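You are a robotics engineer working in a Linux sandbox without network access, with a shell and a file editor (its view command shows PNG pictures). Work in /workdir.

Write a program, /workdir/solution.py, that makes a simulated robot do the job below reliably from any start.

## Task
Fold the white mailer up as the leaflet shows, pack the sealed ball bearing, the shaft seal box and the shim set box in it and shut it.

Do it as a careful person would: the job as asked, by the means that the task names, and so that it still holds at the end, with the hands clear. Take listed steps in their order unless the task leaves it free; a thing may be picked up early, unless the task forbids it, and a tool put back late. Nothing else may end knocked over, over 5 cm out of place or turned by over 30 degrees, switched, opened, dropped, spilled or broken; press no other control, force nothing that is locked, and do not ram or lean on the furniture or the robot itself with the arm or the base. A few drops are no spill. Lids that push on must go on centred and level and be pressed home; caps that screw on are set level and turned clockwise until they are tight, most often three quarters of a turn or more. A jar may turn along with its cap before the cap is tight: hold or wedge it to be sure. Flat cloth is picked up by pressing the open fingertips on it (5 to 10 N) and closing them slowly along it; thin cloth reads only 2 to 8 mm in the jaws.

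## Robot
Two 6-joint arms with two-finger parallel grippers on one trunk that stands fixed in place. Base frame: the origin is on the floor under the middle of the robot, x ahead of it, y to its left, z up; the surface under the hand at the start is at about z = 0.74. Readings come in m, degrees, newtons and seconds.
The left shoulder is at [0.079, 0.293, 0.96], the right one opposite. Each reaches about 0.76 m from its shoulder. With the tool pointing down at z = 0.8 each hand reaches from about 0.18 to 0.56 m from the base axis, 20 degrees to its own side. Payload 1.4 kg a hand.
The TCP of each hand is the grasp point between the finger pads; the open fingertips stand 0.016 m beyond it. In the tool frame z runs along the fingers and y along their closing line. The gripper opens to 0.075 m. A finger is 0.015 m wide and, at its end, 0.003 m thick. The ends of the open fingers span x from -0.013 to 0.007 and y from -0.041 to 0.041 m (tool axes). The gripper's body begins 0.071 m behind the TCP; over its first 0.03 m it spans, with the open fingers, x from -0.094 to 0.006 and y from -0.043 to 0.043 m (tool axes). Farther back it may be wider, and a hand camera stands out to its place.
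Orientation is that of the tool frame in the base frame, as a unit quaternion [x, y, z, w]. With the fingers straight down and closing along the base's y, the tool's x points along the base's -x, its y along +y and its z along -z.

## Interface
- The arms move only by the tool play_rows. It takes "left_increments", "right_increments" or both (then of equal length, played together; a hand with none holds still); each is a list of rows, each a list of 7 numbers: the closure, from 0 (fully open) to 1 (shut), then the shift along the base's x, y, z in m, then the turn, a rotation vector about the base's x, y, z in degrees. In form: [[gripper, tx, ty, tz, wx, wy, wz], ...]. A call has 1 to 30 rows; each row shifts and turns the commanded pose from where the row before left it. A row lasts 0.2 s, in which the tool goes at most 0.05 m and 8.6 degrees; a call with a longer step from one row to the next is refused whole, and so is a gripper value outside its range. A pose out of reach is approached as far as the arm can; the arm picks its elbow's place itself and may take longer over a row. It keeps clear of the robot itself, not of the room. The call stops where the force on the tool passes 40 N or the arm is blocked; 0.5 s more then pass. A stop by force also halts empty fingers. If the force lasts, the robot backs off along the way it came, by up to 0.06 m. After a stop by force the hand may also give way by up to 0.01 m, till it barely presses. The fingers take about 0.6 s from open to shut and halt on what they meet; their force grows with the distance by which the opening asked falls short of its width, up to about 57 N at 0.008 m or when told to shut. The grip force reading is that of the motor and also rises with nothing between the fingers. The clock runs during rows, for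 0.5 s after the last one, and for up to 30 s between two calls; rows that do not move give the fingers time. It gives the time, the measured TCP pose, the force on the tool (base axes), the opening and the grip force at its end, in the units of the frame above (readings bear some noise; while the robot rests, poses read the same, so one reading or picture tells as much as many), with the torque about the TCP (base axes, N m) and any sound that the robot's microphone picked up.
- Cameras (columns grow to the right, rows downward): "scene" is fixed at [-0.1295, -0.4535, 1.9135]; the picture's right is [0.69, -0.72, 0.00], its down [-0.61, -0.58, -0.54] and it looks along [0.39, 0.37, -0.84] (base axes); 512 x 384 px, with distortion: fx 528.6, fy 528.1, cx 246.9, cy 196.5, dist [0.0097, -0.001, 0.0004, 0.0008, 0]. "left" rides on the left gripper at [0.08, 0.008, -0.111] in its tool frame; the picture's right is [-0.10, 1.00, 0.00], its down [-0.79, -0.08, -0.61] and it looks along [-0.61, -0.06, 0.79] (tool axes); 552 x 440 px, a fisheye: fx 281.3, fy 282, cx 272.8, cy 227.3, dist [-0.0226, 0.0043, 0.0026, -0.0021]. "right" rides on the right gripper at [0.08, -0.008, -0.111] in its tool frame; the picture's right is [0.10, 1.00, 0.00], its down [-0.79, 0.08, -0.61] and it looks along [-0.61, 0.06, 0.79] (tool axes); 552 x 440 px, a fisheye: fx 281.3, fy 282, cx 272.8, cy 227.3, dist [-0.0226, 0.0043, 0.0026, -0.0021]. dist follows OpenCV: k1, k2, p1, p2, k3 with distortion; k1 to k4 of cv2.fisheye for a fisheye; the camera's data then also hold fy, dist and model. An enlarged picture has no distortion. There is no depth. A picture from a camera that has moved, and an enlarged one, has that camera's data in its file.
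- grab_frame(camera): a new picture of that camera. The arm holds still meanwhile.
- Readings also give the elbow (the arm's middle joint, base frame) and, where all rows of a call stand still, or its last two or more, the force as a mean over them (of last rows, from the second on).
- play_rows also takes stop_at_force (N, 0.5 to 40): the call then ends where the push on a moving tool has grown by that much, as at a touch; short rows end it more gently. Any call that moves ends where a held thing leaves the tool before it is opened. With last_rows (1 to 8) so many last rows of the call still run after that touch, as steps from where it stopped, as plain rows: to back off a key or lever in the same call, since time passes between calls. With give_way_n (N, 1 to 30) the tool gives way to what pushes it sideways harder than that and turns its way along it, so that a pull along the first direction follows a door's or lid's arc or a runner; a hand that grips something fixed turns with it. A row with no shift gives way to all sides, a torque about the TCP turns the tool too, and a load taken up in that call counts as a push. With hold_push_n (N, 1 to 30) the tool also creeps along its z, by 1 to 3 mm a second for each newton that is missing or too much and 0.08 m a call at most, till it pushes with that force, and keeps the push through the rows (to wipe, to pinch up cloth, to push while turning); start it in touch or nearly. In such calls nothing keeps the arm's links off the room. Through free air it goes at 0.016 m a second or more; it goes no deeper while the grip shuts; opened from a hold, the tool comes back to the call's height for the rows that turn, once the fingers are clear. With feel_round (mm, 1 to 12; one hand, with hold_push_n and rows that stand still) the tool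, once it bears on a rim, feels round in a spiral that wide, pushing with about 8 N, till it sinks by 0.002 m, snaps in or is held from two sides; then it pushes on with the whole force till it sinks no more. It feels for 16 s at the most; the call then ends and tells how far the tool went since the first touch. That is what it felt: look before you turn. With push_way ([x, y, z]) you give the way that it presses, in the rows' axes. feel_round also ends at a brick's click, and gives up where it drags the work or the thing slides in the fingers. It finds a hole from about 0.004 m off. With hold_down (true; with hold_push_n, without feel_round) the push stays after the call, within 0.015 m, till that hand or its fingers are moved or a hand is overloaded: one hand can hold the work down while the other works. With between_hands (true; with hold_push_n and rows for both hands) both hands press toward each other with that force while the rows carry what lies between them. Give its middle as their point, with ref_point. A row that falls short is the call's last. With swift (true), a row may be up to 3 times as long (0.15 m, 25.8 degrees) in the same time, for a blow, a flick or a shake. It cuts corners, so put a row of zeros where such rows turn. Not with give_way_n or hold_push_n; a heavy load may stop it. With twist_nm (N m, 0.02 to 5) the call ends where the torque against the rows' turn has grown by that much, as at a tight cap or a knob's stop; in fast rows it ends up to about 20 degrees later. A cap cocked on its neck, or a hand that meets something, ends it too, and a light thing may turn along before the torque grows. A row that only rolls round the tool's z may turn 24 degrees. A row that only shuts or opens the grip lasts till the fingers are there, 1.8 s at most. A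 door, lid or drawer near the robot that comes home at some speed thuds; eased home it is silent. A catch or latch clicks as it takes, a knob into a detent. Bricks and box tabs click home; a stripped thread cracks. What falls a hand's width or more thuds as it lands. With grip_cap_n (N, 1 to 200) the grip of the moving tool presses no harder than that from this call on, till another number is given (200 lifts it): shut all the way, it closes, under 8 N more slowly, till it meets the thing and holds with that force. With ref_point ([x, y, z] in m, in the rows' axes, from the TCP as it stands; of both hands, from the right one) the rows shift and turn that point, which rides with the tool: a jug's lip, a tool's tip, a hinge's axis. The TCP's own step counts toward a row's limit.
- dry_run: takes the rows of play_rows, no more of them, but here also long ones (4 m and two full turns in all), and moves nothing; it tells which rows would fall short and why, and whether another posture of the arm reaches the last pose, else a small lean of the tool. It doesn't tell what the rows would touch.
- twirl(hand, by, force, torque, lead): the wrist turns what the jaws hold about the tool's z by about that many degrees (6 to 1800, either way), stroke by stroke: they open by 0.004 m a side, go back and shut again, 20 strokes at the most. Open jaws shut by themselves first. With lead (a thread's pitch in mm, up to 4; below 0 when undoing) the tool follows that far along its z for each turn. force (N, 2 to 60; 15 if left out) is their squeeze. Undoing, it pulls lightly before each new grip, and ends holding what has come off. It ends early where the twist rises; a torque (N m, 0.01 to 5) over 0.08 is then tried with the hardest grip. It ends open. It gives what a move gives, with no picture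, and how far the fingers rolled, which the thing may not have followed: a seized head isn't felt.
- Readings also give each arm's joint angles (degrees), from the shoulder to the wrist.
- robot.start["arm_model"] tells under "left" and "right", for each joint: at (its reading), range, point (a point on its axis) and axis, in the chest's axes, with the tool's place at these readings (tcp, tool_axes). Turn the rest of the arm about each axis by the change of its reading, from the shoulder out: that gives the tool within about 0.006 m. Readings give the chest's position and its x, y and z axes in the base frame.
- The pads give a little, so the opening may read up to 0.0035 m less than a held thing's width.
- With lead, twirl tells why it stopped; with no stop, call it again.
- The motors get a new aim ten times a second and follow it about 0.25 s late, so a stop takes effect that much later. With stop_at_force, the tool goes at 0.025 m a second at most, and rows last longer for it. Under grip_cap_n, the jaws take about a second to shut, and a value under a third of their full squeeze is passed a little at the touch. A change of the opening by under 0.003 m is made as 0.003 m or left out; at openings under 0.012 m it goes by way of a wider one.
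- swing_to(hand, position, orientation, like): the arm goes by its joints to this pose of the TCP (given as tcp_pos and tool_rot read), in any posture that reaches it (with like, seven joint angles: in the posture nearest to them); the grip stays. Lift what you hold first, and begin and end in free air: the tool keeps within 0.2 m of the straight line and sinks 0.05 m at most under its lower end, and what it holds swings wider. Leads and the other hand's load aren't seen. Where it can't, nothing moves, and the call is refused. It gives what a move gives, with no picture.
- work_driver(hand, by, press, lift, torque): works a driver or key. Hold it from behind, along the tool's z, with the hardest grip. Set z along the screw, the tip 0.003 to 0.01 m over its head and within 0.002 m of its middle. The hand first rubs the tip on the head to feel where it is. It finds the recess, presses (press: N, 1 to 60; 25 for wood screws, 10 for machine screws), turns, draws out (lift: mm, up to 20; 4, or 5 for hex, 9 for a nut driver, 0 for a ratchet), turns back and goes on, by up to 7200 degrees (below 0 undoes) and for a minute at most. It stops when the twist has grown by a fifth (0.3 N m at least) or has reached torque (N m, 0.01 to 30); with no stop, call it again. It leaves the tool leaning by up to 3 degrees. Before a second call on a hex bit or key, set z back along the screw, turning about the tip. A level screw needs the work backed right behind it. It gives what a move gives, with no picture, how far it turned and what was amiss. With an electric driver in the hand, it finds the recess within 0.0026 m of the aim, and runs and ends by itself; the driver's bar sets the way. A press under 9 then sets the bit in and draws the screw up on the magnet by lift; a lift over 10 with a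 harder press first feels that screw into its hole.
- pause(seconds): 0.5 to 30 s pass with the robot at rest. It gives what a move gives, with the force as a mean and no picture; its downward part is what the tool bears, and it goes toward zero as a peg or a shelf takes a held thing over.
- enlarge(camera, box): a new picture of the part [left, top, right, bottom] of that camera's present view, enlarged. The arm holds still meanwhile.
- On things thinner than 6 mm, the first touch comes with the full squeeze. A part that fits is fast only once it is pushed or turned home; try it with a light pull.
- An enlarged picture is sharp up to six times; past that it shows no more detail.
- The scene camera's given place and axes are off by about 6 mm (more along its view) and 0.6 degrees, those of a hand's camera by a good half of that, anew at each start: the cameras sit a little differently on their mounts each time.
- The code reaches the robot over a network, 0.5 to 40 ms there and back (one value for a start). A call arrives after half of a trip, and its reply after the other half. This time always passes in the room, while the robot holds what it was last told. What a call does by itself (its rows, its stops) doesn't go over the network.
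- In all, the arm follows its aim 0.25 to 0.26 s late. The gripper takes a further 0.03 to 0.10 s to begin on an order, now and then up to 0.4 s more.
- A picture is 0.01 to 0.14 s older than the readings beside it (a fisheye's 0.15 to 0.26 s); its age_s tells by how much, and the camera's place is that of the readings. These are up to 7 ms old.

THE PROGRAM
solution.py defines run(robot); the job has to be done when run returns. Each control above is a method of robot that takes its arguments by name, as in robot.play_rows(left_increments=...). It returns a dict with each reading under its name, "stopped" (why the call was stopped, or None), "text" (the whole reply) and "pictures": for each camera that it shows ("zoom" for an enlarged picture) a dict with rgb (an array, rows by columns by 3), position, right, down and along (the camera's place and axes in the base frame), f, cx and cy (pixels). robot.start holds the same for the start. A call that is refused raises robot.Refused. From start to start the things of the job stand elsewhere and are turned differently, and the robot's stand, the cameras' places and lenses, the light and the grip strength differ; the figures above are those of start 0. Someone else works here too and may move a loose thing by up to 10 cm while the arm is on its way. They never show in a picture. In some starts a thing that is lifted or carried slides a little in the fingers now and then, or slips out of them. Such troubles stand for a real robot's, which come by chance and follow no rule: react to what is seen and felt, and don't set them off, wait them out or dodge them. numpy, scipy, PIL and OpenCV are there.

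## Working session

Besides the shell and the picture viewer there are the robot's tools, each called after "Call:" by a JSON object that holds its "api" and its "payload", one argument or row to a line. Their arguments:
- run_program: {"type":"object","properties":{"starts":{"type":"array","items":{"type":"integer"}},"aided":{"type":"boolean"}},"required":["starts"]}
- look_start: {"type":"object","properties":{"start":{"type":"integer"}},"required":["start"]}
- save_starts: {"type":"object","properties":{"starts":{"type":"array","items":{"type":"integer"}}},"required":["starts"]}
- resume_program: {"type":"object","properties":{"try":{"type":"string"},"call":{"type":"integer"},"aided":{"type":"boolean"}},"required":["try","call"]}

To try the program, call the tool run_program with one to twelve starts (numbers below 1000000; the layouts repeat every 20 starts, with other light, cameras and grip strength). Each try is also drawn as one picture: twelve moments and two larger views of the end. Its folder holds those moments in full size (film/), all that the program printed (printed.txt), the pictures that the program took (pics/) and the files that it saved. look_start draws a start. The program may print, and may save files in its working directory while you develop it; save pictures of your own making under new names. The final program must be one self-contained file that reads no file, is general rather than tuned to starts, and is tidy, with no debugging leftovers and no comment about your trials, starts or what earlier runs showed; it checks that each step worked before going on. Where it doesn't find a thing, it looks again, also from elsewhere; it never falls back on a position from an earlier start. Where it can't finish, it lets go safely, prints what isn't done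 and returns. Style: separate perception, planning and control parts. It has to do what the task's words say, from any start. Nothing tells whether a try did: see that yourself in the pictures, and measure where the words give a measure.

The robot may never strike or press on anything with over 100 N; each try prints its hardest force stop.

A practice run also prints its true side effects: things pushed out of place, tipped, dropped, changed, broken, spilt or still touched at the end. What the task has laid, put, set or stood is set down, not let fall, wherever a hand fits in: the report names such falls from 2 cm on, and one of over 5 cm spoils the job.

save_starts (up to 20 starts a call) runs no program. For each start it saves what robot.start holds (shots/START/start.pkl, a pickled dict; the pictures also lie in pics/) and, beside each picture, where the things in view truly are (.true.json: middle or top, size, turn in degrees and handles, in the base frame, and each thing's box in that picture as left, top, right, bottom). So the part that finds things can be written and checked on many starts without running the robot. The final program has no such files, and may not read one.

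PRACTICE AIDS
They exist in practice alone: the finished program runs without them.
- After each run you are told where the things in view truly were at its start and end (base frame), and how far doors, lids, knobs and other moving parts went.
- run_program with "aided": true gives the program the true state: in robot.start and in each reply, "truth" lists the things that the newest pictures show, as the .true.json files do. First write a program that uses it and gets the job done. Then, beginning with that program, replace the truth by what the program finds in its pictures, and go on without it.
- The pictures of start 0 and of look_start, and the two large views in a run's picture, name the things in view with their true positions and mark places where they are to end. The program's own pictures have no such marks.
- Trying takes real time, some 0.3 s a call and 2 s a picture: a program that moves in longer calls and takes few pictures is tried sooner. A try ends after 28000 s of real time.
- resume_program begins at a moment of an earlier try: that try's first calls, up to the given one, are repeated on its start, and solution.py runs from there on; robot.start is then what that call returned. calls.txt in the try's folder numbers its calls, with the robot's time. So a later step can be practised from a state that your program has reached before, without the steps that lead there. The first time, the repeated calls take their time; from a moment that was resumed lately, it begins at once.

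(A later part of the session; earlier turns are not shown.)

```bash
cd /workdir && cat lab.py exp.py
```

```text
"""dev harness: loads src/ parts, adds truth-based eyes, logging, checkpoints"""
import sys,glob,pickle,os,time,copy
sys.path.insert(0,'/workdir')
for _f in sorted(glob.glob('/workdir/src/[a-z]_*.py')): exec(compile(open(_f).read(),_f,'exec'),globals())
import dev
np.set_printoptions(precision=1,suppress=True,linewidth=170)
class Tap:
    """wraps the robot: counts calls, logs notes and pictures"""
    def __init__(s,robot,start_no=11):
        s.robot=robot; s.Refused=robot.Refused; s.start=dict(robot.start); s.n=0; s.log=[]; s.truth={}; s.sim=hasattr(robot,'report'); s.tag=''; s.last=s.start
        s.f=sys.stdout if s.sim else open('log.txt','w'); s.resumed='arm_model' not in s.start
        if s.resumed: s.start['arm_model']=pickle.load(open(f'/workdir/shots/{start_no}/start.pkl','rb'))['arm_model']; s.start.setdefault('chest position',[0,0,.96])
        s.upd(s.start)
    def p(s,*a): print(*a,file=s.f,flush=True)
    def upd(s,r):
        for t in r.get('truth') or []: s.truth[t['name'].replace('white mailer ','')]=t
    def __getattr__(s,name):
        def call(**k):
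            r=getattr(s.robot,name)(**k); s.n+=1; s.upd(r); lite={a:b for a,b in r.items() if a not in('pictures','truth')}
            if name in('grab_frame','enlarge'): s.log.append(('pic',k['camera'],dict(list(r['pictures'].values())[0]),r.get('truth'),s.last,s.tag))
            elif name!='dry_run':
                s.last=lite; s.log.append(('move',lite,name,s.tag))
                note=[x for x in r['text'].split('\n') if x and not x.startswith(('left_','right_','chest','time')) and 'allow a turn' not in x]
                if note or r['stopped']: s.p('  NOTE',s.n,r['stopped'],str(note)[:300])
            return r
        return call
    def angles(s,names=None):
        ab=lambda n:''.join(w[0] for w in n.split()).upper(); t=s.truth['white mailer']
        return ' '.join(f"{ab(n)}={x['now']:.0f}" for n,x in sorted(s.truth.items()) if 'now' in x and abs(x['now'])>1.5)+f" box {t['centre'][0]*1e3:.0f},{t['centre'][1]*1e3:.0f},{t['centre'][2]*1e3-740:.0f} y{t['yaw']+90:.0f} t{t['tilt']}"
    def save(s):
        if s.sim:
            ims=[]
            for l in s.log:
                if l[0]=='pic' and l[2]['rgb'] is not None: im=l[2]['rgb'].copy(); cv2.putText(im,l[5],(4,16),0,.5,(255,255,0),1); ims.append(im)
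            if ims: dev.montage(ims[-12:],4,'/workdir/tmp/a.png',.85)
        else: pickle.dump((s.start,s.log),open('log.pkl','wb'))
_jf=Arm.joints_for; WORST={}
def _jf2(s,goal,near):
    q,m=_jf(s,goal,near)
    if m>1e-3 and m>WORST.get(s.hand,(0,))[0]: WORST[s.hand]=(round(m,4),np.degrees(q).round().astype(int).tolist())
    return q,m
Arm.joints_for=_jf2
class Lab:
    def __init__(s,robot,start_no=11,off=dev.OFF11):
        s.tap=Tap(robot,start_no); s.arms=Arms(s.tap); s.done=[]; s.frame=None; s.mem={}
        if not s.tap.sim:
            for h in HANDS: s.arms.arm[h].offset=np.radians(off[h])
        if s.tap.resumed:
            c=pickle.load(open(f"/workdir/ck/{start_no}_{s.tap.start['time']:.1f}_{s.key(s.tap.start)}.pkl",'rb'))
            for h in HANDS: s.arms.arm[h].__dict__.update(c['arms'][h])
            s.done=c['done']; s.tap.truth={**c['truth'],**s.tap.truth}; s.tap.n=c['n']; s.mem=c['mem']
        s.no=start_no; s.locate()
    def key(s,r): return '%d'%abs(round(1e4*(r['left_tcp_pos'][0]+3*r['right_tcp_pos'][1])))
    def locate(s): s.frame=dev.box_frame(s.tap.truth); return s.frame
    def angle(s,n): return s.tap.truth[n]['now'] if n in s.tap.truth else 0.
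    def st(s,hand): return Station(s.frame,hand)
    def see(s,tag,hand='right',cam=None,pt=TIP,real=True):
        s.tap.tag=tag
        if s.tap.sim or real: s.tap.grab_frame(camera=cam or hand)
        a=s.arms; t=lambda P:apply(inverse(s.frame)@P,np.array(pt)*MM)/MM
        s.tap.p(f"[{s.tap.n}] {tag} {hand[0]} tip{t(a.where(hand))} err{t(a.where(hand))-t(a.aim(hand))} w{a.opening(hand):.1f}",s.tap.angles() if s.tap.sim or real else '',s.tap.robot.report() if s.tap.sim else '',f'REACH {WORST}' if WORST else ''); WORST.clear()
    def stage(s,name,fn,*a):
        if name in s.done: return
        fn(s,*a); s.done.append(name)
        if not s.tap.sim:
            s.arms.wait(.5); r=s.arms.reply; os.makedirs('/workdir/ck',exist_ok=True)
            pickle.dump(dict(arms={h:{k:v for k,v in s.arms.arm[h].__dict__.items() if k!='chain'} for h in HANDS},done=s.done,truth=s.tap.truth,n=s.tap.n,mem=s.mem),open(f"/workdir/ck/{s.no}_{r['time']:.1f}_{s.key(r)}.pkl",'wb'))
        s.tap.p(f'== {name} done: call {s.tap.n} t={s.arms.reply["time"]:.0f}')
from lab import *
def park(L,*hands,z=.97):
    P={}
    for h in hands:
        a=L.arms.aim(h); up=a.copy(); up[2,3]=max(up[2,3],.90)
        P[h]=[Way(up,load=NO_LOAD),Way(Station(np.eye(4),h).pose(tool(30,10),[330,-240,z*1e3]),free=True,step=40)]
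    L.arms.move(P)
def hold_ways(L,h,u,v,lean=0,out=30,high=110):
    S=L.st(h); R=tool(90,out,lean); pt=(7,0,16)
    return [S.way(R,[u,v,high],pt,gap=0,free=True,step=40),S.way(R,[u,v,12],pt)],lambda F:[S.way(R,[u,v,CARD],pt,step=4),S.way(R,[u,v,CARD],pt,push=[0,0,-F],rows=3)]
def hold(L,h,u,v,F=15,lean=0,out=30,high=110,also={}):
    a,b=hold_ways(L,h,u,v,lean,out,high); L.arms.move({h:a,**also}); L.arms.settle(h,*also); L.arms.move({h:b(F)})
def unhold(L,h,dz=100):
    a=L.arms.aim(h); up=a.copy(); up[2,3]+=.012; hi=a.copy(); hi[2,3]+=dz*MM
    L.arms.move({h:[Way(load=NO_LOAD,rows=2),Way(up,step=6),Way(hi)]})
LO=(1,-37.5,16)
def wing_lift(L,h='right'):
    S=L.st(h); U=195; R=tool(0,12,20); name=h+' lid wing'
    hold(L,OTHER[h],190,-60,high=60,out=38,lean=10,also={h:[S.way(R,[U,-152,60],LO,gap=75,free=True,step=40),S.way(R,[U,-152,8],LO)]})
    arc=lambda a,r:[U,-86.8-r*cosd(a),1.3+r*sind(a)]
    for k in range(4):
        L.arms.move({h:[S.way(R,[U,-152,6],LO,step=10),S.way(R,[U,-152,-1.5],LO,step=4)]})
        L.arms.move({h:[S.way(R,[U,-139.5,-1],LO,step=3,push=[0,7,0])]})
        L.arms.move({h:[S.way(R,arc(a,54),LO,step=5,push=[0,5,0]) for a in range(5,61,5)]})
        L.see('wing up',h,pt=LO)
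        if L.angle(name)>30: break
        L.arms.move({h:[S.way(R,[U,-155,40],LO,load=NO_LOAD)]})
    L.arms.move({h:[S.way(R,arc(60,46),LO,load=NO_LOAD,step=5),S.way(R,arc(75,46),LO,step=5),S.way(R,[U,-140,50],LO,step=10),S.way(R,[U,-150,80],LO)]})
    unhold(L,OTHER[h],60)
    L.see('wing free',h,pt=LO)
def back_wall(L,h='right'):
    L.locate(); S=L.st(h); w0=L.angle(h+' lid wing')
    R=rot_z(4)@tool(0,90,0)
    def way(b,l,w,d=24,effort=0,**k):
        mb,ml=effort*crease_moment(190,b),effort*crease_moment(175,l)
        return S.way(R,[190,-86.8-d,1.3],carrier=panel_pose('right lid wing',{'back wall':b,'lid':l,'right lid wing':w}),push=np.array([-sind(b),0,cosd(b)])*(mb-ml)/.063,at=[61.5+63*cosd(b),-60,63*sind(b)],twist=[0,-ml,0],**k)
    hold(L,OTHER[h],-20,-45,18,lean=15,high=60,also={h:[way(0,0,w0,85,gap=24,free=True),way(0,0,w0,62)]})
    L.arms.move({h:[way(0,0,w0,step=8)]}); L.arms.settle(h)
    L.arms.move({h:[Way(gap=0,rows=3)]},grip_cap_n=40)
    L.see('pinched',h)
    def lid(b): return np.interp(b,[0,40,100,170],[0,0,-30,-112])
    def wing(b): return np.interp(b,[0,170],[w0,45])
    b0=0
    for b1 in (45,90,115,140,168):
        L.arms.move({h:[way(b,lid(b),wing(b),effort=1,step=15) for b in spaced(b0,b1,5)]}); b0=b1
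        L.see(f'back {b1}',h,OTHER[h])
    L.arms.wait(6)
    L.arms.move({h:[way(168-t*70,-110+t*50,45-t*15,effort=1-t,step=15) for t in spaced(0,1,.1)]})
    L.see('back return',h,OTHER[h])
    L.arms.move({h:[Way(gap=30,rows=3),way(98,-60,30,85,step=15)]},grip_cap_n=200)
    L.see('back free',h,OTHER[h])
    unhold(L,OTHER[h],150)
    park(L,*HANDS); L.see('parked',h)
STAGES=[('wing',wing_lift),('back',back_wall)]
def run(robot,upto=None):
    L=Lab(robot)
    try:
        for n,f,*a in STAGES:
            L.stage(n,f,*a)
            if n==upto: break
    finally: L.tap.save()
    return L
if __name__=='__main__':
    import sim; run(sim.Sim(pose=(.331,0,0)),*sys.argv[1:])
```

```bash
cd /workdir && cat sim.py && cat dev.py | head -120 && cat show.py
```

```text
"""own rough offline model (from measurements) with a fake robot API, for checking motions"""
import mujoco, pickle, copy
from dev import *
from model import PANELS, NAMES, TH
from scipy.spatial import ConvexHull
f=lambda v:' '.join(f'{x:.6g}' for x in np.ravel(v))
def boxv(a,b): return np.array([[x,y,z] for x in (a[0],b[0]) for y in (a[1],b[1]) for z in (a[2],b[2])],float)
def cylv(c,r,z0,z1,n=10): return np.array([[c[0]+r*np.cos(t),c[1]+r*np.sin(t),z] for t in np.arange(n)*2*np.pi/n for z in (z0,z1)])
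FING=np.array([(-5,0,16),(7,0,16),(-5,2.6,16),(7,2.6,16),(7,0,-60),(7,24,-48),(7,24,-60),(-85,0,-52),(-85,24,-52),(-85,0,-60),(-85,24,-60)],float)
HAND={'palm':boxv((-94,-43,-88),(6,43,-62)),'motor':cylv((-44.5,0),29,-200,-88),'stick':boxv((-16,-5,-116),(70,5,-106)),'cam':boxv((68,-14,-124),(96,14,-96))}
HL={'F':190,'B':190,'L':175,'T':165,'FE':57,'BE':57,'O':123,'I':117,'W':110}
class Refused(Exception): pass
class Sim:
    Refused=Refused
    def __init__(s,pose=(.33,0,0),err=0.,seed=0,share=.65,stiff=1.05,mu=1.2,items=(),start=11):
        rng=np.random.default_rng(seed); st=pickle.load(open(f'/workdir/shots/{start}/start.pkl','rb')); s.model=st['arm_model']
        s.kin={h:Kin(st['arm_model'][h],np.array([0,0,.96])) for h in HANDS}; s.share=share
        s.off={h:np.radians(rng.normal(0,1,6)*err*np.array([.15,.1,.12,.3,.3,.3])) for h in HANDS}
        s.V={}; A=[]; act=[]; eq=[]; W=[]
        def mesh(n,V,extra=''): s.V[n]=np.array(V); A.append(f'<mesh name="{n}" vertex="{f(V)}"/>'); return f'<geom name="{n}" type="mesh" mesh="{n}" {extra}/>'
        for h,bit in zip(HANDS,(2,4)):
            K=s.kin[h]; x=''; ct=f'contype="{bit}" conaffinity="1" priority="1"'
            for j in range(6):
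                x+=f'<body name="{h}{j}" gravcomp="1"><inertial pos="{f(K.pt[min(j+1,5)])}" mass="{[.5,1,.7,.3,.3,.4][j]}" diaginertia=".001 .001 .001"/><joint name="{h}{j}" pos="{f(K.pt[j])}" axis="{f(K.ax[j])}" armature=".03" damping="{[5,5,5,1,1,1][j]}" frictionloss="{DEAD[j]*KP[j]}" solimpfriction=".999 .9999 .001" solreffriction=".004 1"/>'
                act.append(f'<position name="{h}{j}" joint="{h}{j}" kp="{KP[j]}"/>')
            for n,V in HAND.items(): x+=mesh(f'{h[0]}_{n}',ap(K.M,V/1e3),ct+' friction=".5"')
            for sg,n in ((1,'p'),(-1,'m')):
                x+=f'<body name="{h}{n}" gravcomp="1"><inertial pos="{f(K.M[:3,3])}" mass=".05" diaginertia="1e-5 1e-5 1e-5"/><joint name="{h}{n}" type="slide" axis="{f(sg*K.M[:3,1])}" range="0 .0375" solreflimit=".004 1" solimplimit=".99 .999 .001" damping="300" armature=".2"/>'+mesh(f'{h[0]}_f{n}',ap(K.M,FING*[1,sg,1]/1e3),ct+f' friction="{mu} .005" condim="4"')+'</body>'
                act.append(f'<position name="{h}{n}" joint="{h}{n}" kp="14000" forcerange="-57 57"/>')
            eq.append(f'<joint joint1="{h}p" joint2="{h}m" solref=".004 1" solimp=".99 .999 .001"/>'); W.append(x+'</body>'*6)
        s.hinges=[n for n in PANELS if n!='base']; s.k=np.array([stiff*HL[n if n in HL else ('I' if n[1:]=='T' else n[1:])]/1e3 for n in s.hinges])
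        def body(n):
            par,pt,ax,out=PANELS[n]; V=np.array([(u/1e3,v/1e3,z) for u,v in out for z in (0,TH)])
            if n[1:] in ('T','I'): V[:,1]=np.sign(V[:,1])*np.clip(abs(V[:,1]),*((.1615,.1679) if n[1]=='T' else (.168,.2287)))
            g=mesh('c_'+n,V,'density="1750" friction=".45"')
            if par is None: x=f'<body name="base" gravcomp=".9" pos="{pose[0]} {pose[1]} .74" euler="0 0 {np.radians(pose[2])}"><joint type="free" name="card" armature="0"/>'
            else:
                k=s.k[s.hinges.index(n)]; x=f'<body name="{n}" gravcomp=".9"><joint name="{n}" pos="{pt[0]/1e3} {pt[1]/1e3} {TH/2}" axis="{ax[0]} {ax[1]} 0" stiffness="{k}" damping="{k*.1}" armature="2e-5" frictionloss="{k*.06}" solimpfriction=".9999 .9999 .001" solreffriction=".004 1" range="-2.2 3.08"/>'
            return x+g+''.join(body(c) for c in PANELS if PANELS[c][0]==n)+'</body>'
        W.append(body('base')); s.items=[i[0] for i in items]
        for n,p,yaw in items:
            V,ms={'sealed ball bearing':(cylv((0,0),27.5,-10,10,16),.2),'shaft seal box':(boxv((-25,-25,-9),(25,25,9)),.03),'shim set box':(boxv((-35,-20,-8.5),(35,20,8.5)),.05)}[n]
            W.append(f'<body name="{n}" pos="{p[0]} {p[1]} .7505" euler="0 0 {np.radians(yaw)}"><freejoint/>'+mesh('i_'+n,V/1e3,f'mass="{ms}" friction=".45"')+'</body>')
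        xml=f'''<mujoco><compiler angle="radian" autolimits="true"/><option timestep=".001" integrator="implicitfast" cone="elliptic" impratio="10"/><default><geom solref=".005 1" solimp=".98 .995 .001"/></default><asset>{''.join(A)}</asset>
<worldbody><geom name="table" type="plane" size="1 1 .1" pos="0 0 .74" friction=".45"/>{''.join(W)}</worldbody><equality>{''.join(eq)}</equality><actuator>{''.join(act)}</actuator></mujoco>'''
        s.m=m=mujoco.MjModel.from_xml_string(xml); s.d=d=mujoco.MjData(m)
        s.qa={h:[m.joint(f'{h}{j}').qposadr[0] for j in range(6)] for h in HANDS}; s.ca={h:m.actuator(f'{h}0').id for h in HANDS}
        s.ha=np.array([m.joint(n).qposadr[0] for n in s.hinges]); n=len(s.ha); s.rest=np.zeros(n); s.anchor=np.zeros(n); s.sg=np.ones(n); s.latched=set()
        s.q={h:s.kin[h].q0.copy() for h in HANDS}; s.cmd={h:s.kin[h].M.copy() for h in HANDS}; s.w={h:.0375 for h in HANDS}
        for h in HANDS:
            d.qpos[s.qa[h]]=s.off[h]; d.ctrl[s.ca[h]:s.ca[h]+6]=s.off[h]; d.ctrl[s.ca[h]+6:s.ca[h]+8]=.0375
            for n in 'pm': d.qpos[m.joint(h+n).qposadr[0]]=.0375
        s.ims=[]; s.touch={}; s.view=(-35,30); s.warn=set(); s.step(5); s.start=dict(s.read(),arm_model=s.model,truth=s.truth(),sim=True)
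    def step(s,n=1):
        m,d=s.m,s.d
        for _ in range(n):
            mujoco.mj_step(m,d,20); th=d.qpos[s.ha]; y=np.radians(15)
            flip=(th-s.rest)*s.sg<-y; s.anchor[flip]=s.rest[flip]; s.sg[flip]*=-1
            s.rest=s.sg*np.maximum(s.sg*s.rest,s.sg*s.anchor+s.share*(s.sg*(th-s.anchor)-y)); m.qpos_spring[s.ha]=s.rest
            for sd in 'lr':
                ix=[s.hinges.index(sd+c) for c in 'OTI']
                if sd not in s.latched and th[ix].sum()>4.3:
                    p=ap(inv(s.body('base')),ap(s.body(sd+'I'),[0,(.229 if sd=='l' else -.229),TH/2]))
                    if abs(abs(p[1])-.0917)<.003 and p[2]<.006 and abs(th[ix[0]]-np.pi/2)<.12: s.latched.add(sd)
                if sd in s.latched:
                    m.qpos_spring[s.ha[ix]]=np.pi/2
                    for i in ix: m.jnt_stiffness[m.joint(s.hinges[i]).id]=5; m.dof_damping[m.joint(s.hinges[i]).dofadr[0]]=.05
    def contacts(s):
        out={}; F=np.zeros(6)
        for i in range(s.d.ncon):
            c=s.d.contact[i]; a,b=sorted(s.m.geom(g).name for g in c.geom)
            if b=='table' and a[0] in 'ci': continue
            mujoco.mj_contactForce(s.m,s.d,i,F); out[a+'|'+b]=out.get(a+'|'+b,0)+F[0]
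        return out
    def body(s,n): b=s.d.body(n); return T(b.xmat.reshape(3,3),b.xpos)
    def read(s):
        r={'time':s.d.time,'stopped':None,'text':'','chest position':[0,0,.96]}
        for h in HANDS:
            q=s.d.qpos[s.qa[h]]+s.kin[h].q0-s.off[h]; M=s.kin[h].fk(q); a=np.zeros(7); a[J]=np.degrees(q)
            r.update({h+'_tcp_pos':M[:3,3].round(4),h+'_tool_rot':Rot.from_matrix(M[:3,:3]).as_quat(),h+'_joint angles':a.round(1),h+'_wrist_force':np.zeros(3),h+'_gripper_width':round(float(s.d.joint(h+'p').qpos[0]+s.d.joint(h+'m').qpos[0]),4)})
        return r
    def truth(s):
        B=s.body('base'); yaw=lambda M:float(np.degrees(np.arctan2(M[1,0],M[0,0])))
        t=[{'name':'white mailer','centre':ap(B,[0,0,TH/2]).round(3).tolist(),'yaw':round(yaw(B)-90),'tilt':round(np.degrees(np.arccos(min(1,B[2,2]))))}]
        t+=[{'name':'white mailer '+NAMES[n],'now':float(np.degrees(s.d.qpos[a]))} for n,a in zip(s.hinges,s.ha)]
        return t+[{'name':n,'centre':s.body(n)[:3,3].round(3).tolist(),'yaw':round(yaw(s.body(n))),'tilt':round(np.degrees(np.arccos(min(1,s.body(n)[2,2]))))} for n in s.items]
    def clear(s):
        segs={}
        for h in HANDS:
            M,p,a=s.kin[h].chain(s.q[h]); L=[(p[2],p[3],.035),(p[3],p[4],.04),(ap(M,[-.0445,0,-.19]),ap(M,[-.0445,0,-.09]),.03),(p[4],p[4]-a[4]*.05*np.sign(a[4]@(p[5]-p[4])),.035)]
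            P=[(x+(y-x)*t,r) for x,y,r in L for t in np.linspace(0,1,6)]+[(x,0.) for x in ap(M,[[x,y,z] for x in (-.094,-.044,.006) for y in (-.043,0,.043) for z in (-.06,-.088)]+[[0,0,.016],[.085,0,-.111],[.04,0,-.111]])]
            segs[h]=(np.array([x for x,r in P]),np.array([r for x,r in P]))
            X,r=segs[h]
            if ((X[:,0]-r<.165)&(X[:,2]-r<.895)).any(): s.warn.add('plank '+h)
            if ((X[:,2]-r<.745)&(r>0)).any(): s.warn.add('table '+h)
        (X,r),(Y,q)=segs['left'],segs['right']; return (np.linalg.norm(X[:,None]-Y,axis=2)-r[:,None]-q).min()
    def play_rows(s,left_increments=None,right_increments=None,grip_cap_n=None,**kw):
        rows={h:v for h,v in (('left',left_increments),('right',right_increments)) if v}; n=len(list(rows.values())[0]); d=s.d; gap=1
        for h in rows:
            if grip_cap_n: s.m.actuator_forcerange[s.ca[h]+6:s.ca[h]+8,0]=-min(57,grip_cap_n)
        for i in range(n):
            q0=dict(s.q); wg={}
            for h,R in rows.items():
                r=np.array(R[i]); C=s.cmd[h]; s.cmd[h]=T(rvd(r[4:])@C[:3,:3],C[:3,3]+r[1:4]); s.q[h],e=s.kin[h].ik(s.cmd[h],s.q[h]); wg[h]=(1-r[0])*.0375-(.004 if r[0]>=1 else 0)
                if e>2e-3: s.warn.add('reach '+h)
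            for k in range(10):
                for h in rows:
                    d.ctrl[s.ca[h]:s.ca[h]+6]=q0[h]+(s.q[h]-q0[h])*(k+1)/10-s.kin[h].q0+s.off[h]; s.w[h]+=np.clip(wg[h]-s.w[h],-.00125,.00125); d.ctrl[s.ca[h]+6:s.ca[h]+8]=s.w[h]
                s.step()
            gap=min(gap,s.clear())
            for k,v in s.contacts().items(): s.touch[k]=max(v,s.touch.get(k,0))
        for k in range(25):
            for h in rows: s.w[h]+=np.clip(wg[h]-s.w[h],-.00125,.00125); d.ctrl[s.ca[h]+6:s.ca[h]+8]=s.w[h]
            s.step()
        if gap<.02: s.warn.add(f'arms {gap*1e3:.0f}')
        return s.read()
    def pause(s,seconds): s.step(10); return s.read()
    def grab_frame(s,camera): return dict(s.read(),truth=s.truth(),pictures={camera:{'rgb':s.render()}})
    def report(s):
        t=' '.join(f'{k.replace("c_","")}:{v:.0f}' for k,v in s.touch.items() if v>.3 and 'fm|' +k[-4:-2]+'fp' not in k)+(' WARN '+str(s.warn) if s.warn else ''); s.touch={}; s.warn=set(); return t
    def render(s,W=420,H=360,sc=900):
        az,el=np.radians(s.view); fw=np.array([np.cos(el)*np.cos(az),np.cos(el)*np.sin(az),-np.sin(el)]); rt=unit(np.cross(fw,[0,0,1])); R=np.array([rt,np.cross(fw,rt),fw]); c=s.body('base')[:3,3]+[.03,0,.07]
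        im=np.full((H,W,3),(50,95,65),np.uint8); zb=np.full((H,W),9.); idb=np.zeros((H,W),int)
        if not hasattr(s,'hull'): s.hull={n:ConvexHull(V) for n,V in s.V.items()}
        for gi,(n,V) in enumerate(s.V.items()):
            M=s.body(s.m.body(s.m.geom(n).bodyid[0]).name); X=(ap(M,V)-c)@R.T; P=X[:,:2]*sc+[W/2,H/2]; col=np.array({'c':(240,235,220),'l':(90,110,200),'r':(200,100,90),'i':(220,200,40)}[n[0]])
            for t,e in zip(s.hull[n].simplices,s.hull[n].equations):
                N=R@M[:3,:3]@e[:3]
                if N[2]>-1e-3: continue
                x0,y0=np.maximum(P[t].min(0).astype(int),0); x1,y1=np.minimum(P[t].max(0).astype(int)+2,[W,H])
                if x1<=x0 or y1<=y0: continue
                mk=np.zeros((y1-y0,x1-x0),np.uint8); cv2.fillConvexPoly(mk,((P[t]-[x0,y0])*16).astype(np.int32),1,shift=4); yy,xx=np.mgrid[y0:y1,x0:x1]
                z=np.clip(X[t[0],2]-(N[0]*(xx-P[t[0],0])+N[1]*(yy-P[t[0],1]))/sc/N[2],X[t,2].min(),X[t,2].max()); k=(mk>0)&(z<zb[y0:y1,x0:x1])
                zb[y0:y1,x0:x1][k]=z[k]; idb[y0:y1,x0:x1][k]=gi+1; im[y0:y1,x0:x1][k]=col*(.55+.45*max(0,N@unit([.4,-.6,-.7])))
        im[1:,1:][(idb[1:,1:]!=idb[:-1,1:])|(idb[1:,1:]!=idb[1:,:-1])]=20
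        return im
    def snap(s): return (mujoco.MjData.__copy__(s.d) if hasattr(s.d,'__copy__') else copy.deepcopy(s.d),)
if __name__=='__main__':
    t=time.time(); s=Sim(); s.step(100); print(time.time()-t); t=time.time(); s.step(100); print('2 s sim:',time.time()-t,s.truth()[:3]); montage([s.render()],1,'/workdir/tmp/a.png')
import numpy as np, pickle, os, sys, time, json
from scipy.spatial.transform import Rotation as Rot
import cv2
np.set_printoptions(precision=4, suppress=True, linewidth=170)
HANDS=('left','right')
def rv(v): return Rot.from_rotvec(np.asarray(v,float)).as_matrix()
def rvd(v): return rv(np.radians(v))
def logR(R): return Rot.from_matrix(R).as_rotvec()
def T(R=np.eye(3),p=(0,0,0)):
    M=np.eye(4); M[:3,:3]=R; M[:3,3]=p; return M
def inv(M): return T(M[:3,:3].T,-M[:3,:3].T@M[:3,3])
def ap(M,P): return np.asarray(P,float)@M[:3,:3].T+M[:3,3]
def unit(v): v=np.asarray(v,float); return v/np.linalg.norm(v)
def frame(z,x):
    z=unit(z); x=np.asarray(x,float); x=unit(x-z*(x@z)); return np.column_stack([x,np.cross(z,x),z])
DOWN=frame([0,0,-1],[-1,0,0])
def Rz(d): return rvd([0,0,d])
def Ry(d): return rvd([0,d,0])
def Rx(d): return rvd([d,0,0])
J=[0,1,3,4,5,6]
class Kin:
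    def __init__(s,m,chest):
        s.q0=np.radians(np.array(m['at'])[J]); s.lim=np.radians(np.array(m['range'])[J])
        s.pt=np.array(m['point'])[J]+chest; s.ax=np.array([unit(m['axis'][j]) for j in J])
        U,_,V=np.linalg.svd(np.array(m['tool_axes']).T)
        s.M=T(U@V,np.array(m['tcp'])+chest)
    def chain(s,q):
        G=np.eye(4); pts=[];axs=[]
        for i in range(6):
            pts.append(ap(G,s.pt[i])); axs.append(G[:3,:3]@s.ax[i])
            R=cv2.Rodrigues(s.ax[i]*(q[i]-s.q0[i]))[0]; G=G@T(R,s.pt[i]-R@s.pt[i])
        return G@s.M,np.array(pts),np.array(axs)
    def fk(s,q): return s.chain(q)[0]
    def jac(s,q):
        M,p,a=s.chain(q); return M,np.vstack([np.cross(a,M[:3,3]-p).T,a.T])
    def ik(s,G,q=None,it=60):
        q=s.q0.copy() if q is None else q.copy()
        W=np.array([1,1,1,.2,.2,.2])
        for _ in range(it):
            M,Jm=s.jac(q); e=np.r_[G[:3,3]-M[:3,3],cv2.Rodrigues(G[:3,:3]@M[:3,:3].T)[0].ravel()]*W
            if np.linalg.norm(e)<2e-5: break
            Jw=Jm*W[:,None]; d=np.linalg.solve(Jw.T@Jw+1e-5*np.eye(6),Jw.T@e)
            d*=min(1,0.4/max(1e-9,abs(d).max())); q=np.clip(q+d,s.lim[:,0],s.lim[:,1])
        return q,np.linalg.norm(e)
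def read_pose(r,h): return T(Rot.from_quat(r[h+'_tool_rot']).as_matrix(),r[h+'_tcp_pos'])
def read_q(r,h): return np.radians(np.array(r[h+'_joint angles'])[J])
def cam_pose(p):
    U,_,V=np.linalg.svd(np.column_stack([p['right'],p['down'],p['along']])); return T(U@V,p['position'])
def project(p,P,C=None):
    C=cam_pose(p) if C is None else C
    X=ap(inv(C),P); m=p.get('model'); k=p.get('dist')
    if m=='fisheye':
        r=np.hypot(X[...,0],X[...,1])+1e-12; t=np.arctan2(r,X[...,2]); t2=t*t
        d=t*(1+t2*(k[0]+t2*(k[1]+t2*(k[2]+t2*k[3]))))/r; x=X[...,0]*d; y=X[...,1]*d
    else:
        z=np.maximum(X[...,2],1e-3); x=X[...,0]/z; y=X[...,1]/z
        if m=='radial':
            r2=x*x+y*y; d=1+r2*(k[0]+r2*(k[1]+r2*k[4]))
            x,y=x*d+2*k[2]*x*y+k[3]*(r2+2*x*x), y*d+k[2]*(r2+2*y*y)+2*k[3]*x*y
    return np.stack([p['f']*x+p['cx'],p.get('fy',p['f'])*y+p['cy']],-1)
def lerpT(A,B,t):
    return T(rv(t*logR(B[:3,:3]@A[:3,:3].T))@A[:3,:3],A[:3,3]*(1-t)+B[:3,3]*t)
class Dev:
    def __init__(s,robot,state=None):
        s.robot=robot; s.r=robot.start; s.log=[]; s.f=open('log.txt','w'); s.truth={}; s.n=0
        s.cmd={h:read_pose(s.r,h) for h in HANDS}; s.g={h:round(1-s.r[h+'_gripper_width']/0.075,2) for h in HANDS}
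        s.g={h:min(1,max(0,v)) for h,v in s.g.items()}
        if 'arm_model' in s.r: s.kin={h:Kin(s.r['arm_model'][h],np.array(s.r['chest position'])) for h in HANDS}
        s.upd(s.r)
    def p(s,*a): print(*a,file=s.f,flush=True)
    def upd(s,r):
        for t in r.get('truth',[]) or []: s.truth[t['name'].replace('white mailer ','')]=t
    def pose(s,h): return read_pose(s.r,h)
    def F(s,h): return np.array(s.r[h+'_wrist_force'])
    def rows(s,h,poses,gs):
        out=[];A=s.cmd[h]
        for B,g in zip(poses,gs):
            out.append([float(g)]+list(map(float,B[:3,3]-A[:3,3]))+list(map(float,np.degrees(logR(B[:3,:3]@A[:3,:3].T))))); A=B
        return out
    def play(s,paths,grips=None,**kw):
        n=max(len(v) for v in paths.values()); grips=grips or {}
        for i in range(0,n,30):
            a={};end={}
            for h,P in paths.items():
                P=(list(P)+[P[-1]]*n)[:n][i:i+30]; g=grips.get(h,s.g[h]); g=[g]*n if np.isscalar(g) else (list(g)+[g[-1]]*n)[:n]
                a[h+'_increments']=s.rows(h,P,g[i:i+30]); end[h]=(P[-1],g[i:i+30][-1])
            r=s.robot.play_rows(**a,**kw); s.r=r; s.n+=1
            for h in paths: s.cmd[h],s.g[h]=end[h]
            s.log.append(('move',{k:v for k,v in r.items() if k not in('pictures','truth')},dict(s.cmd),kw))
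            note=[x for x in r['text'].split('\n') if not x.startswith(('left_','right_','chest','time')) and 'allow a turn' not in x]
            if note: s.p('  NOTE',note)
            if any('out of reach' in x for x in note): r['stopped']=r['stopped'] or 'reach'
            if r['stopped']:
                s.p('  STOPPED',r['stopped'])
                for h in paths: s.cmd[h]=s.pose(h)
                break
        return s.r
    def seg(s,A,B,step=0.03,deg=7):
        n=int(max(1,np.ceil(max(np.linalg.norm(B[:3,3]-A[:3,3])/step,np.degrees(np.linalg.norm(logR(B[:3,:3]@A[:3,:3].T)))/deg)-1e-6)))
        return [lerpT(A,B,(i+1)/n) for i in range(n)]
    def via(s,h,Ts,step=0.03,deg=7):
        out=[];A=s.cmd[h]
        for B in Ts: out+=s.seg(A,B,step,deg); A=B
        return out
    def go(s,step=0.03,deg=7,grips=None,kw={},**tg):
        return s.play({h:s.via(h,v if isinstance(v,list) else [v],step,deg) for h,v in tg.items()},grips,**kw)
    def settle(s,h,G,n=3,tol=0.0012):
        for _ in range(n):
            M=s.pose(h); e=G[:3,3]-M[:3,3]
            if np.linalg.norm(e)<tol: break
            C=s.cmd[h].copy(); C[:3,3]+=e; C[:3,:3]=rv(0.7*logR(G[:3,:3]@M[:3,:3].T))@C[:3,:3]; s.go(**{h:C})
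    def grip(s,h,g,n=3,**kw): return s.play({h:[s.cmd[h]]*n},{h:g},**kw)
    def pic(s,cam,box=None,tag=''):
        r=s.robot.grab_frame(camera=cam) if box is None else s.robot.enlarge(camera=cam,box=[int(b) for b in box])
        s.upd(r); p=dict(list(r['pictures'].values())[0]); s.n+=1
        s.log.append(('pic',cam,p,r.get('truth'),{k:v for k,v in s.r.items() if k not in('pictures','truth')},tag)); return p
    def angles(s):
        ab=lambda n:''.join(w[0] for w in n.split()).upper()
        return ' '.join(f"{ab(n)}={t['now']:.0f}" for n,t in s.truth.items() if 'now' in t and abs(t['now'])>0.5)+f" box {s.truth['white mailer']['centre']} {s.truth['white mailer']['yaw']} t{s.truth['white mailer']['tilt']}"
    def save(s): pickle.dump((s.robot.start,s.log),open('log.pkl','wb'))
import sys; sys.path.insert(0,'/workdir')
from dev import *
import argparse
a=argparse.ArgumentParser(); a.add_argument('-r',default=None); a.add_argument('-i',default=None); a.add_argument('-c',default=None); a.add_argument('-n',type=int,default=4); a.add_argument('-s',type=float,default=.7); a.add_argument('-crop',default=None); a.add_argument('-t',default=None); a=a.parse_args()
import glob
run=last_run() if a.r is None else glob.glob(f'/workdir/runs/{a.r}*')[0]
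st,log=pickle.load(open(run+'/log.pkl','rb'))
P=[l for l in log if l[0]=='pic' and (a.c is None or l[1] in a.c.split(',')) and (a.t is None or l[5] in a.t.split(','))]
idx=list(range(len(P)))
if a.i: idx=eval('idx['+a.i+']') if ':' in a.i else [idx[int(x)] for x in a.i.split(',')]
ims=[]
for i in idx:
    im=P[i][2]['rgb'].copy()
    if a.crop: x0,y0,x1,y1=map(int,a.crop.split(',')); im=im[y0:y1,x0:x1].copy()
    cv2.putText(im,f'{i} {P[i][1][0]} {P[i][5]}',(4,18),0,.6,(255,255,0),2); ims.append(im)
montage(ims,a.n,'/workdir/tmp/a.png',a.s); print(run,len(P))
```

View /workdir/start0/pics/000_scene.png

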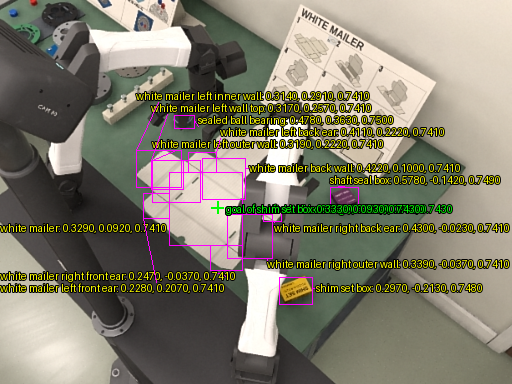

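```bash
cd /workdir && cp solution.py tmp/creep_solution.py && cat > solution.py <<'E'
import sys
sys.path.insert(0,'/workdir')
from exp import run
E
```

```text
(no output)
```

Call:
{"api": "run_program", "payload": {
  "starts": [11],
  "aided": true
}}

```text
start 11: the program crashed; ended at 15 s after 10 calls; force stops 0; side effects: kit mailer lid is still touched; picture: runs/016_start11/film.png
truly, at the start (base frame, m): white mailer middle [0.331, -0.001, 0.741], turned -90.0 degrees; sealed ball bearing middle [0.477, 0.334, 0.75], turned -121.0 degrees; white mailer inside top [0.335, -0.001, 0.743], turned -90.0 degrees; shaft seal box middle [0.584, -0.193, 0.749], turned -78.0 degrees; shim set box middle [0.42, -0.291, 0.748], turned 17.0 degrees; white mailer right outer wall middle [0.331, -0.131, 0.741], turned to 0.0 degrees (shut 90.0, open 0.0); white mailer right wall top middle [0.331, -0.166, 0.741], turned to 0.0 degrees (shut 90.0, open 0.0); white mailer right front ear middle [0.239, -0.123, 0.741], turned to -0.0 degrees (shut 90.0, open 0.0); white mailer right inner wall middle [0.331, -0.2, 0.741], turned to 0.0 degrees (shut 90.0, open 0.0); white mailer right back ear middle [0.423, -0.123, 0.741], turned to 0.0 degrees (shut 90.0, open 0.0); white mailer left front ear middle [0.24, 0.122, 0.741], turned to -0.0 degrees (shut 90.0, open 0.0); white mailer front wall middle [0.238, -0.001, 0.741], turned to 0.0 degrees (shut 90.0, open 0.0); white mailer left outer wall middle [0.331, 0.129, 0.741], turned to 0.0 degrees (shut 90.0, open 0.0); white mailer left wall top middle [0.331, 0.164, 0.741], turned to 0.0 degrees (shut 90.0, open 0.0); white mailer back wall middle [0.424, -0.001, 0.741], turned to -0.0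 degrees (shut 90.0, open 0.0); white mailer left inner wall middle [0.332, 0.198, 0.741], turned to 0.0 degrees (shut 90.0, open 0.0)
truly, at the end (base frame, m): white mailer middle [0.331, -0.001, 0.742], turned -90.0 degrees; sealed ball bearing middle [0.477, 0.334, 0.75], turned -121.0 degrees; white mailer inside top [0.335, -0.001, 0.743], turned -90.0 degrees; shaft seal box middle [0.584, -0.193, 0.749], turned -78.0 degrees; shim set box middle [0.42, -0.291, 0.748], turned 17.0 degrees; white mailer left lid wing middle [0.517, 0.109, 0.741], turned to 0.0 degrees (shut 90.0, open 0.0); white mailer lid middle [0.516, -0.001, 0.741], turned to 0.0 degrees (shut 90.0, open 0.0); white mailer right lid wing middle [0.516, -0.112, 0.741], turned to 0.0 degrees (shut 90.0, open 0.0); white mailer tuck flap middle [0.603, -0.002, 0.741], turned to 0.0 degrees (shut 90.0, open 0.0); white mailer left back ear middle [0.423, 0.121, 0.742], turned to 0.0 degrees (shut 90.0, open 0.0); white mailer back wall middle [0.424, -0.001, 0.742], turned to -0.0 degrees (shut 90.0, open 0.0); white mailer right back ear middle [0.423, -0.124, 0.742], turned to 0.0 degrees (shut 90.0, open 0.0); white mailer left outer wall middle [0.332, 0.129, 0.742], turned to 0.0 degrees (shut 90.0, open 0.0); leaflet middle [0.734, 0.02, 0.873], turned -90.0 degrees; white mailer right outer wall middle [0.331, -0.131, 0.742], turned to -0.0 degrees (shut 90.0, open 0.0); white mailer left wall top middle [0.332, 0.164, 0.742], turned to -0.0 degrees (shut 90.0, open 0.0)
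truly, parts that move: white mailer right outer wall turns from 90 (shut) to 0 (open) degrees: 0 at the start, 0 to 0 on the way, -0 at the end; white mailer right wall top turns from 90 (shut) to 0 (open) degrees: 0 at the start, 0 to 0 on the way, -0 at the end; white mailer right front ear turns from 90 (shut) to 0 (open) degrees: -0 at the start, -0 to -0 on the way, -0 at the end; white mailer right inner wall turns from 90 (shut) to 0 (open) degrees: 0 at the start, 0 to 0 on the way, -0 at the end; white mailer right back ear turns from 90 (shut) to 0 (open) degrees: 0 at the start, 0 to 0 on the way, 0 at the end; white mailer left front ear turns from 90 (shut) to 0 (open) degrees: -0 at the start, -0 to -0 on the way, -0 at the end; white mailer front wall turns from 90 (shut) to 0 (open) degrees: 0 at the start, 0 to 0 on the way, 0 at the end; white mailer left outer wall turns from 90 (shut) to 0 (open) degrees: 0 at the start, 0 to 0 on the way, 0 at the end
Traceback (most recent call last):
  File "/workdir/exp.py", line 59, in run
    L.stage(n,f,*a)
    ~~~~~~~^^^^^^^^
  File "/workdir/lab.py", line 64, in stage
    fn(s,*a); s.done.append(name)
    ~~^^^^^^
  File "/workdir/exp.py", line 25, in wing_lift
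    L.see('wing up',h,pt=LO)
    ~~~~~^^^^^^^^^^^^^^^^^^^
  File "/workdir/lab.py", line 61, in see
    s.tap.p(f"[{s.tap.n}] {tag} {hand[0]} tip{t(a.where(hand))} err{t(a.where(hand))-t(a.aim(hand))} w{a.opening(hand):.1f}",s.tap.angles() if s.tap.sim or real else '',s.tap.robot.report() if s.tap.sim else '',f'REACH {WORST}' if WORST else ''); WORST.clear()
                                                                                                                                                                         ~~~~~~~~~~~~~~~~~~^^
Refused: no such method
```

```bash
cd /workdir && sed -i "s/s.sim=hasattr(robot,'report')/s.sim=bool(robot.start.get('sim'))/" lab.py && grep -n "s.sim=" lab.py
```

```text
10:        s.robot=robot; s.Refused=robot.Refused; s.start=dict(robot.start); s.n=0; s.log=[]; s.truth={}; s.sim=bool(robot.start.get('sim')); s.tag=''; s.last=s.start
```

Call:
{"api": "run_program", "payload": {
  "starts": [11],
  "aided": true
}}

```text
start 11: the program ran to its end; ended at 63 s after 43 calls; force stops 0; side effects: none; picture: runs/017_start11/film.png
truly, at the start (base frame, m): white mailer middle [0.331, -0.001, 0.741], turned -90.0 degrees; sealed ball bearing middle [0.477, 0.334, 0.75], turned -121.0 degrees; white mailer inside top [0.335, -0.001, 0.743], turned -90.0 degrees; shaft seal box middle [0.584, -0.193, 0.749], turned -78.0 degrees; shim set box middle [0.42, -0.291, 0.748], turned 17.0 degrees; white mailer right outer wall middle [0.331, -0.131, 0.741], turned to 0.0 degrees (shut 90.0, open 0.0); white mailer right wall top middle [0.331, -0.166, 0.741], turned to 0.0 degrees (shut 90.0, open 0.0); white mailer right front ear middle [0.239, -0.123, 0.741], turned to -0.0 degrees (shut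 90.0, open 0.0); white mailer right inner wall middle [0.331, -0.2, 0.741], turned to 0.0 degrees (shut 90.0, open 0.0); white mailer right back ear middle [0.423, -0.123, 0.741], turned to 0.0 degrees (shut 90.0, open 0.0); white mailer left front ear middle [0.24, 0.122, 0.741], turned to -0.0 degrees (shut 90.0, open 0.0); white mailer front wall middle [0.238, -0.001, 0.741], turned to 0.0 degrees (shut 90.0, open 0.0); white mailer left outer wall middle [0.331, 0.129, 0.741], turned to 0.0 degrees (shut 90.0, open 0.0); white mailer left wall top middle [0.331, 0.164, 0.741], turned to 0.0 degrees (shut 90.0, open 0.0); white mailer back wall middle [0.424, -0.001, 0.741], turned to -0.0 degrees (shut 90.0, open 0.0); white mailer left inner wall middle [0.332, 0.198, 0.741], turned to 0.0 degrees (shut 90.0, open 0.0)
truly, at the end (base frame, m): white mailer middle [0.33, -0.002, 0.742], turned -91.0 degrees; sealed ball bearing middle [0.477, 0.334, 0.75], turned -121.0 degrees; white mailer inside top [0.334, -0.002, 0.743], turned -91.0 degrees; shaft seal box middle [0.591, -0.158, 0.749], turned -79.0 degrees; shim set box middle [0.42, -0.291, 0.748], turned 17.0 degrees; white mailer right inner wall middle [0.325, -0.201, 0.742], turned to -0.0 degrees (shut 90.0, open 0.0); white mailer left inner wall middle [0.334, 0.197, 0.742], turned to -0.0 degrees (shut 90.0, open 0.0); white mailer right lid wing middle [0.48, -0.114, 0.826], turned to 26.0 degrees (shut 90.0, open 0.0); white mailer right wall top middle [0.326, -0.167, 0.742], turned to -0.0 degrees (shut 90.0, open 0.0); white mailer left wall top middle [0.334, 0.163, 0.742], turned to -0.0 degrees (shut 90.0, open 0.0); white mailer left lid wing middle [0.491, 0.104, 0.818], turned to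 0.0 degrees (shut 90.0, open 0.0); white mailer right back ear middle [0.412, -0.127, 0.76], turned to 0.0 degrees (shut 90.0, open 0.0); white mailer right outer wall middle [0.327, -0.132, 0.742], turned to 0.0 degrees (shut 90.0, open 0.0); white mailer left back ear middle [0.418, 0.118, 0.76], turned to 0.0 degrees (shut 90.0, open 0.0); white mailer left outer wall middle [0.333, 0.128, 0.742], turned to 0.0 degrees (shut 90.0, open 0.0); white mailer right front ear middle [0.235, -0.122, 0.742], turned to 0.0 degrees (shut 90.0, open 0.0)
truly, parts that move: white mailer right outer wall turns from 90 (shut) to 0 (open) degrees: 0 at the start, 0 to 0 on the way, 0 at the end; white mailer right wall top turns from 90 (shut) to 0 (open) degrees: 0 at the start, 0 to 0 on the way, -0 at the end; white mailer right front ear turns from 90 (shut) to 0 (open) degrees: -0 at the start, -0 to -0 on the way, 0 at the end; white mailer right inner wall turns from 90 (shut) to 0 (open) degrees: 0 at the start, 0 to 0 on the way, -0 at the end; white mailer right back ear turns from 90 (shut) to 0 (open) degrees: 0 at the start, 0 to 0 on the way, 0 at the end; white mailer left front ear turns from 90 (shut) to 0 (open) degrees: -0 at the start, -0 to -0 on the way, 0 at the end; white mailer front wall turns from 90 (shut) to 0 (open) degrees: 0 at the start, 0 to 0 on the way, 0 at the end; white mailer left outer wall turns from 90 (shut) to 0 (open) degrees: 0 at the start, 0 to 0 on the way, 0 at the end
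```

```bash
cd /workdir && cat runs/017_start11/log.txt && python3 show.py -n 4 -s .8
```

```text
[9] wing up r tip[ 198.2 -113.5   47.3] err[ 3.2  0.3 -0.7] w75.0 RLW=57 box 331,-1,2 y0 t0  
[12] wing free r tip[ 196.4 -148.7   76.3] err[ 1.5  1.3 -3.7] w75.0 RLW=25 box 331,-1,2 y0 t0  
== wing done: call 13 t=21
[24] pinched r tip[ 192.7 -108.7   12. ] err[ 2.7 -0.2  0.4] w2.2 RLW=25 box 331,-1,1 y0 t0  REACH {'right': (np.float64(0.02), [-4, 88, 26, 87, 26, -19])}
[26] back 45 r tip[ 150.7 -107.7   92. ] err[ 4.7 -0.3 -7.1] w2.2 BW=35 L=8 RLW=31 box 331,-1,1 y0 t0  
[28] back 90 r tip[  81.  -108.4  127.5] err[ 4.7 -2.1 -2.2] w2.4 BW=76 L=-9 RLW=36 box 330,-2,1 y-1 t0  
[30] back 115 r tip[  55.9 -108.6  128.2] err[10.  -3.   3.5] w2.4 BW=89 L=-14 RLW=39 box 329,-2,1 y-1 t0  
[32] back 140 r tip[  53.1 -108.4  124.3] err[24.8 -3.7 16.9] w2.4 BW=85 L=-8 RLW=42 box 329,-2,1 y-1 t0  
[34] back 168 r tip[  64.3 -108.3  116.1] err[44.8 -4.5 37.3] w2.6 BW=70 L=11 RLW=46 box 329,-2,1 y-1 t0  
[37] back return r tip[ 124.5 -113.1  110.3] err[27.7 -5.5 -3.2] w2.4 BW=55 L=-6 RLW=32 box 329,-2,1 y-1 t0  
[39] back free r tip[  76.7 -159.9  123.8] err[ -1.4   0.5 -13.8] w30.4 BW=38 L=-6 RLW=26 box 329,-2,1 y-1 t0  
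[42] parked r tip[   1.9 -239.6  220.6] err[ 2.9 -0.7 -9.4] w30.4 BW=38 RLW=26 box 330,-2,2 y-1 t0  
== back done: call 43 t=63
/workdir/runs/017_start11 11
```

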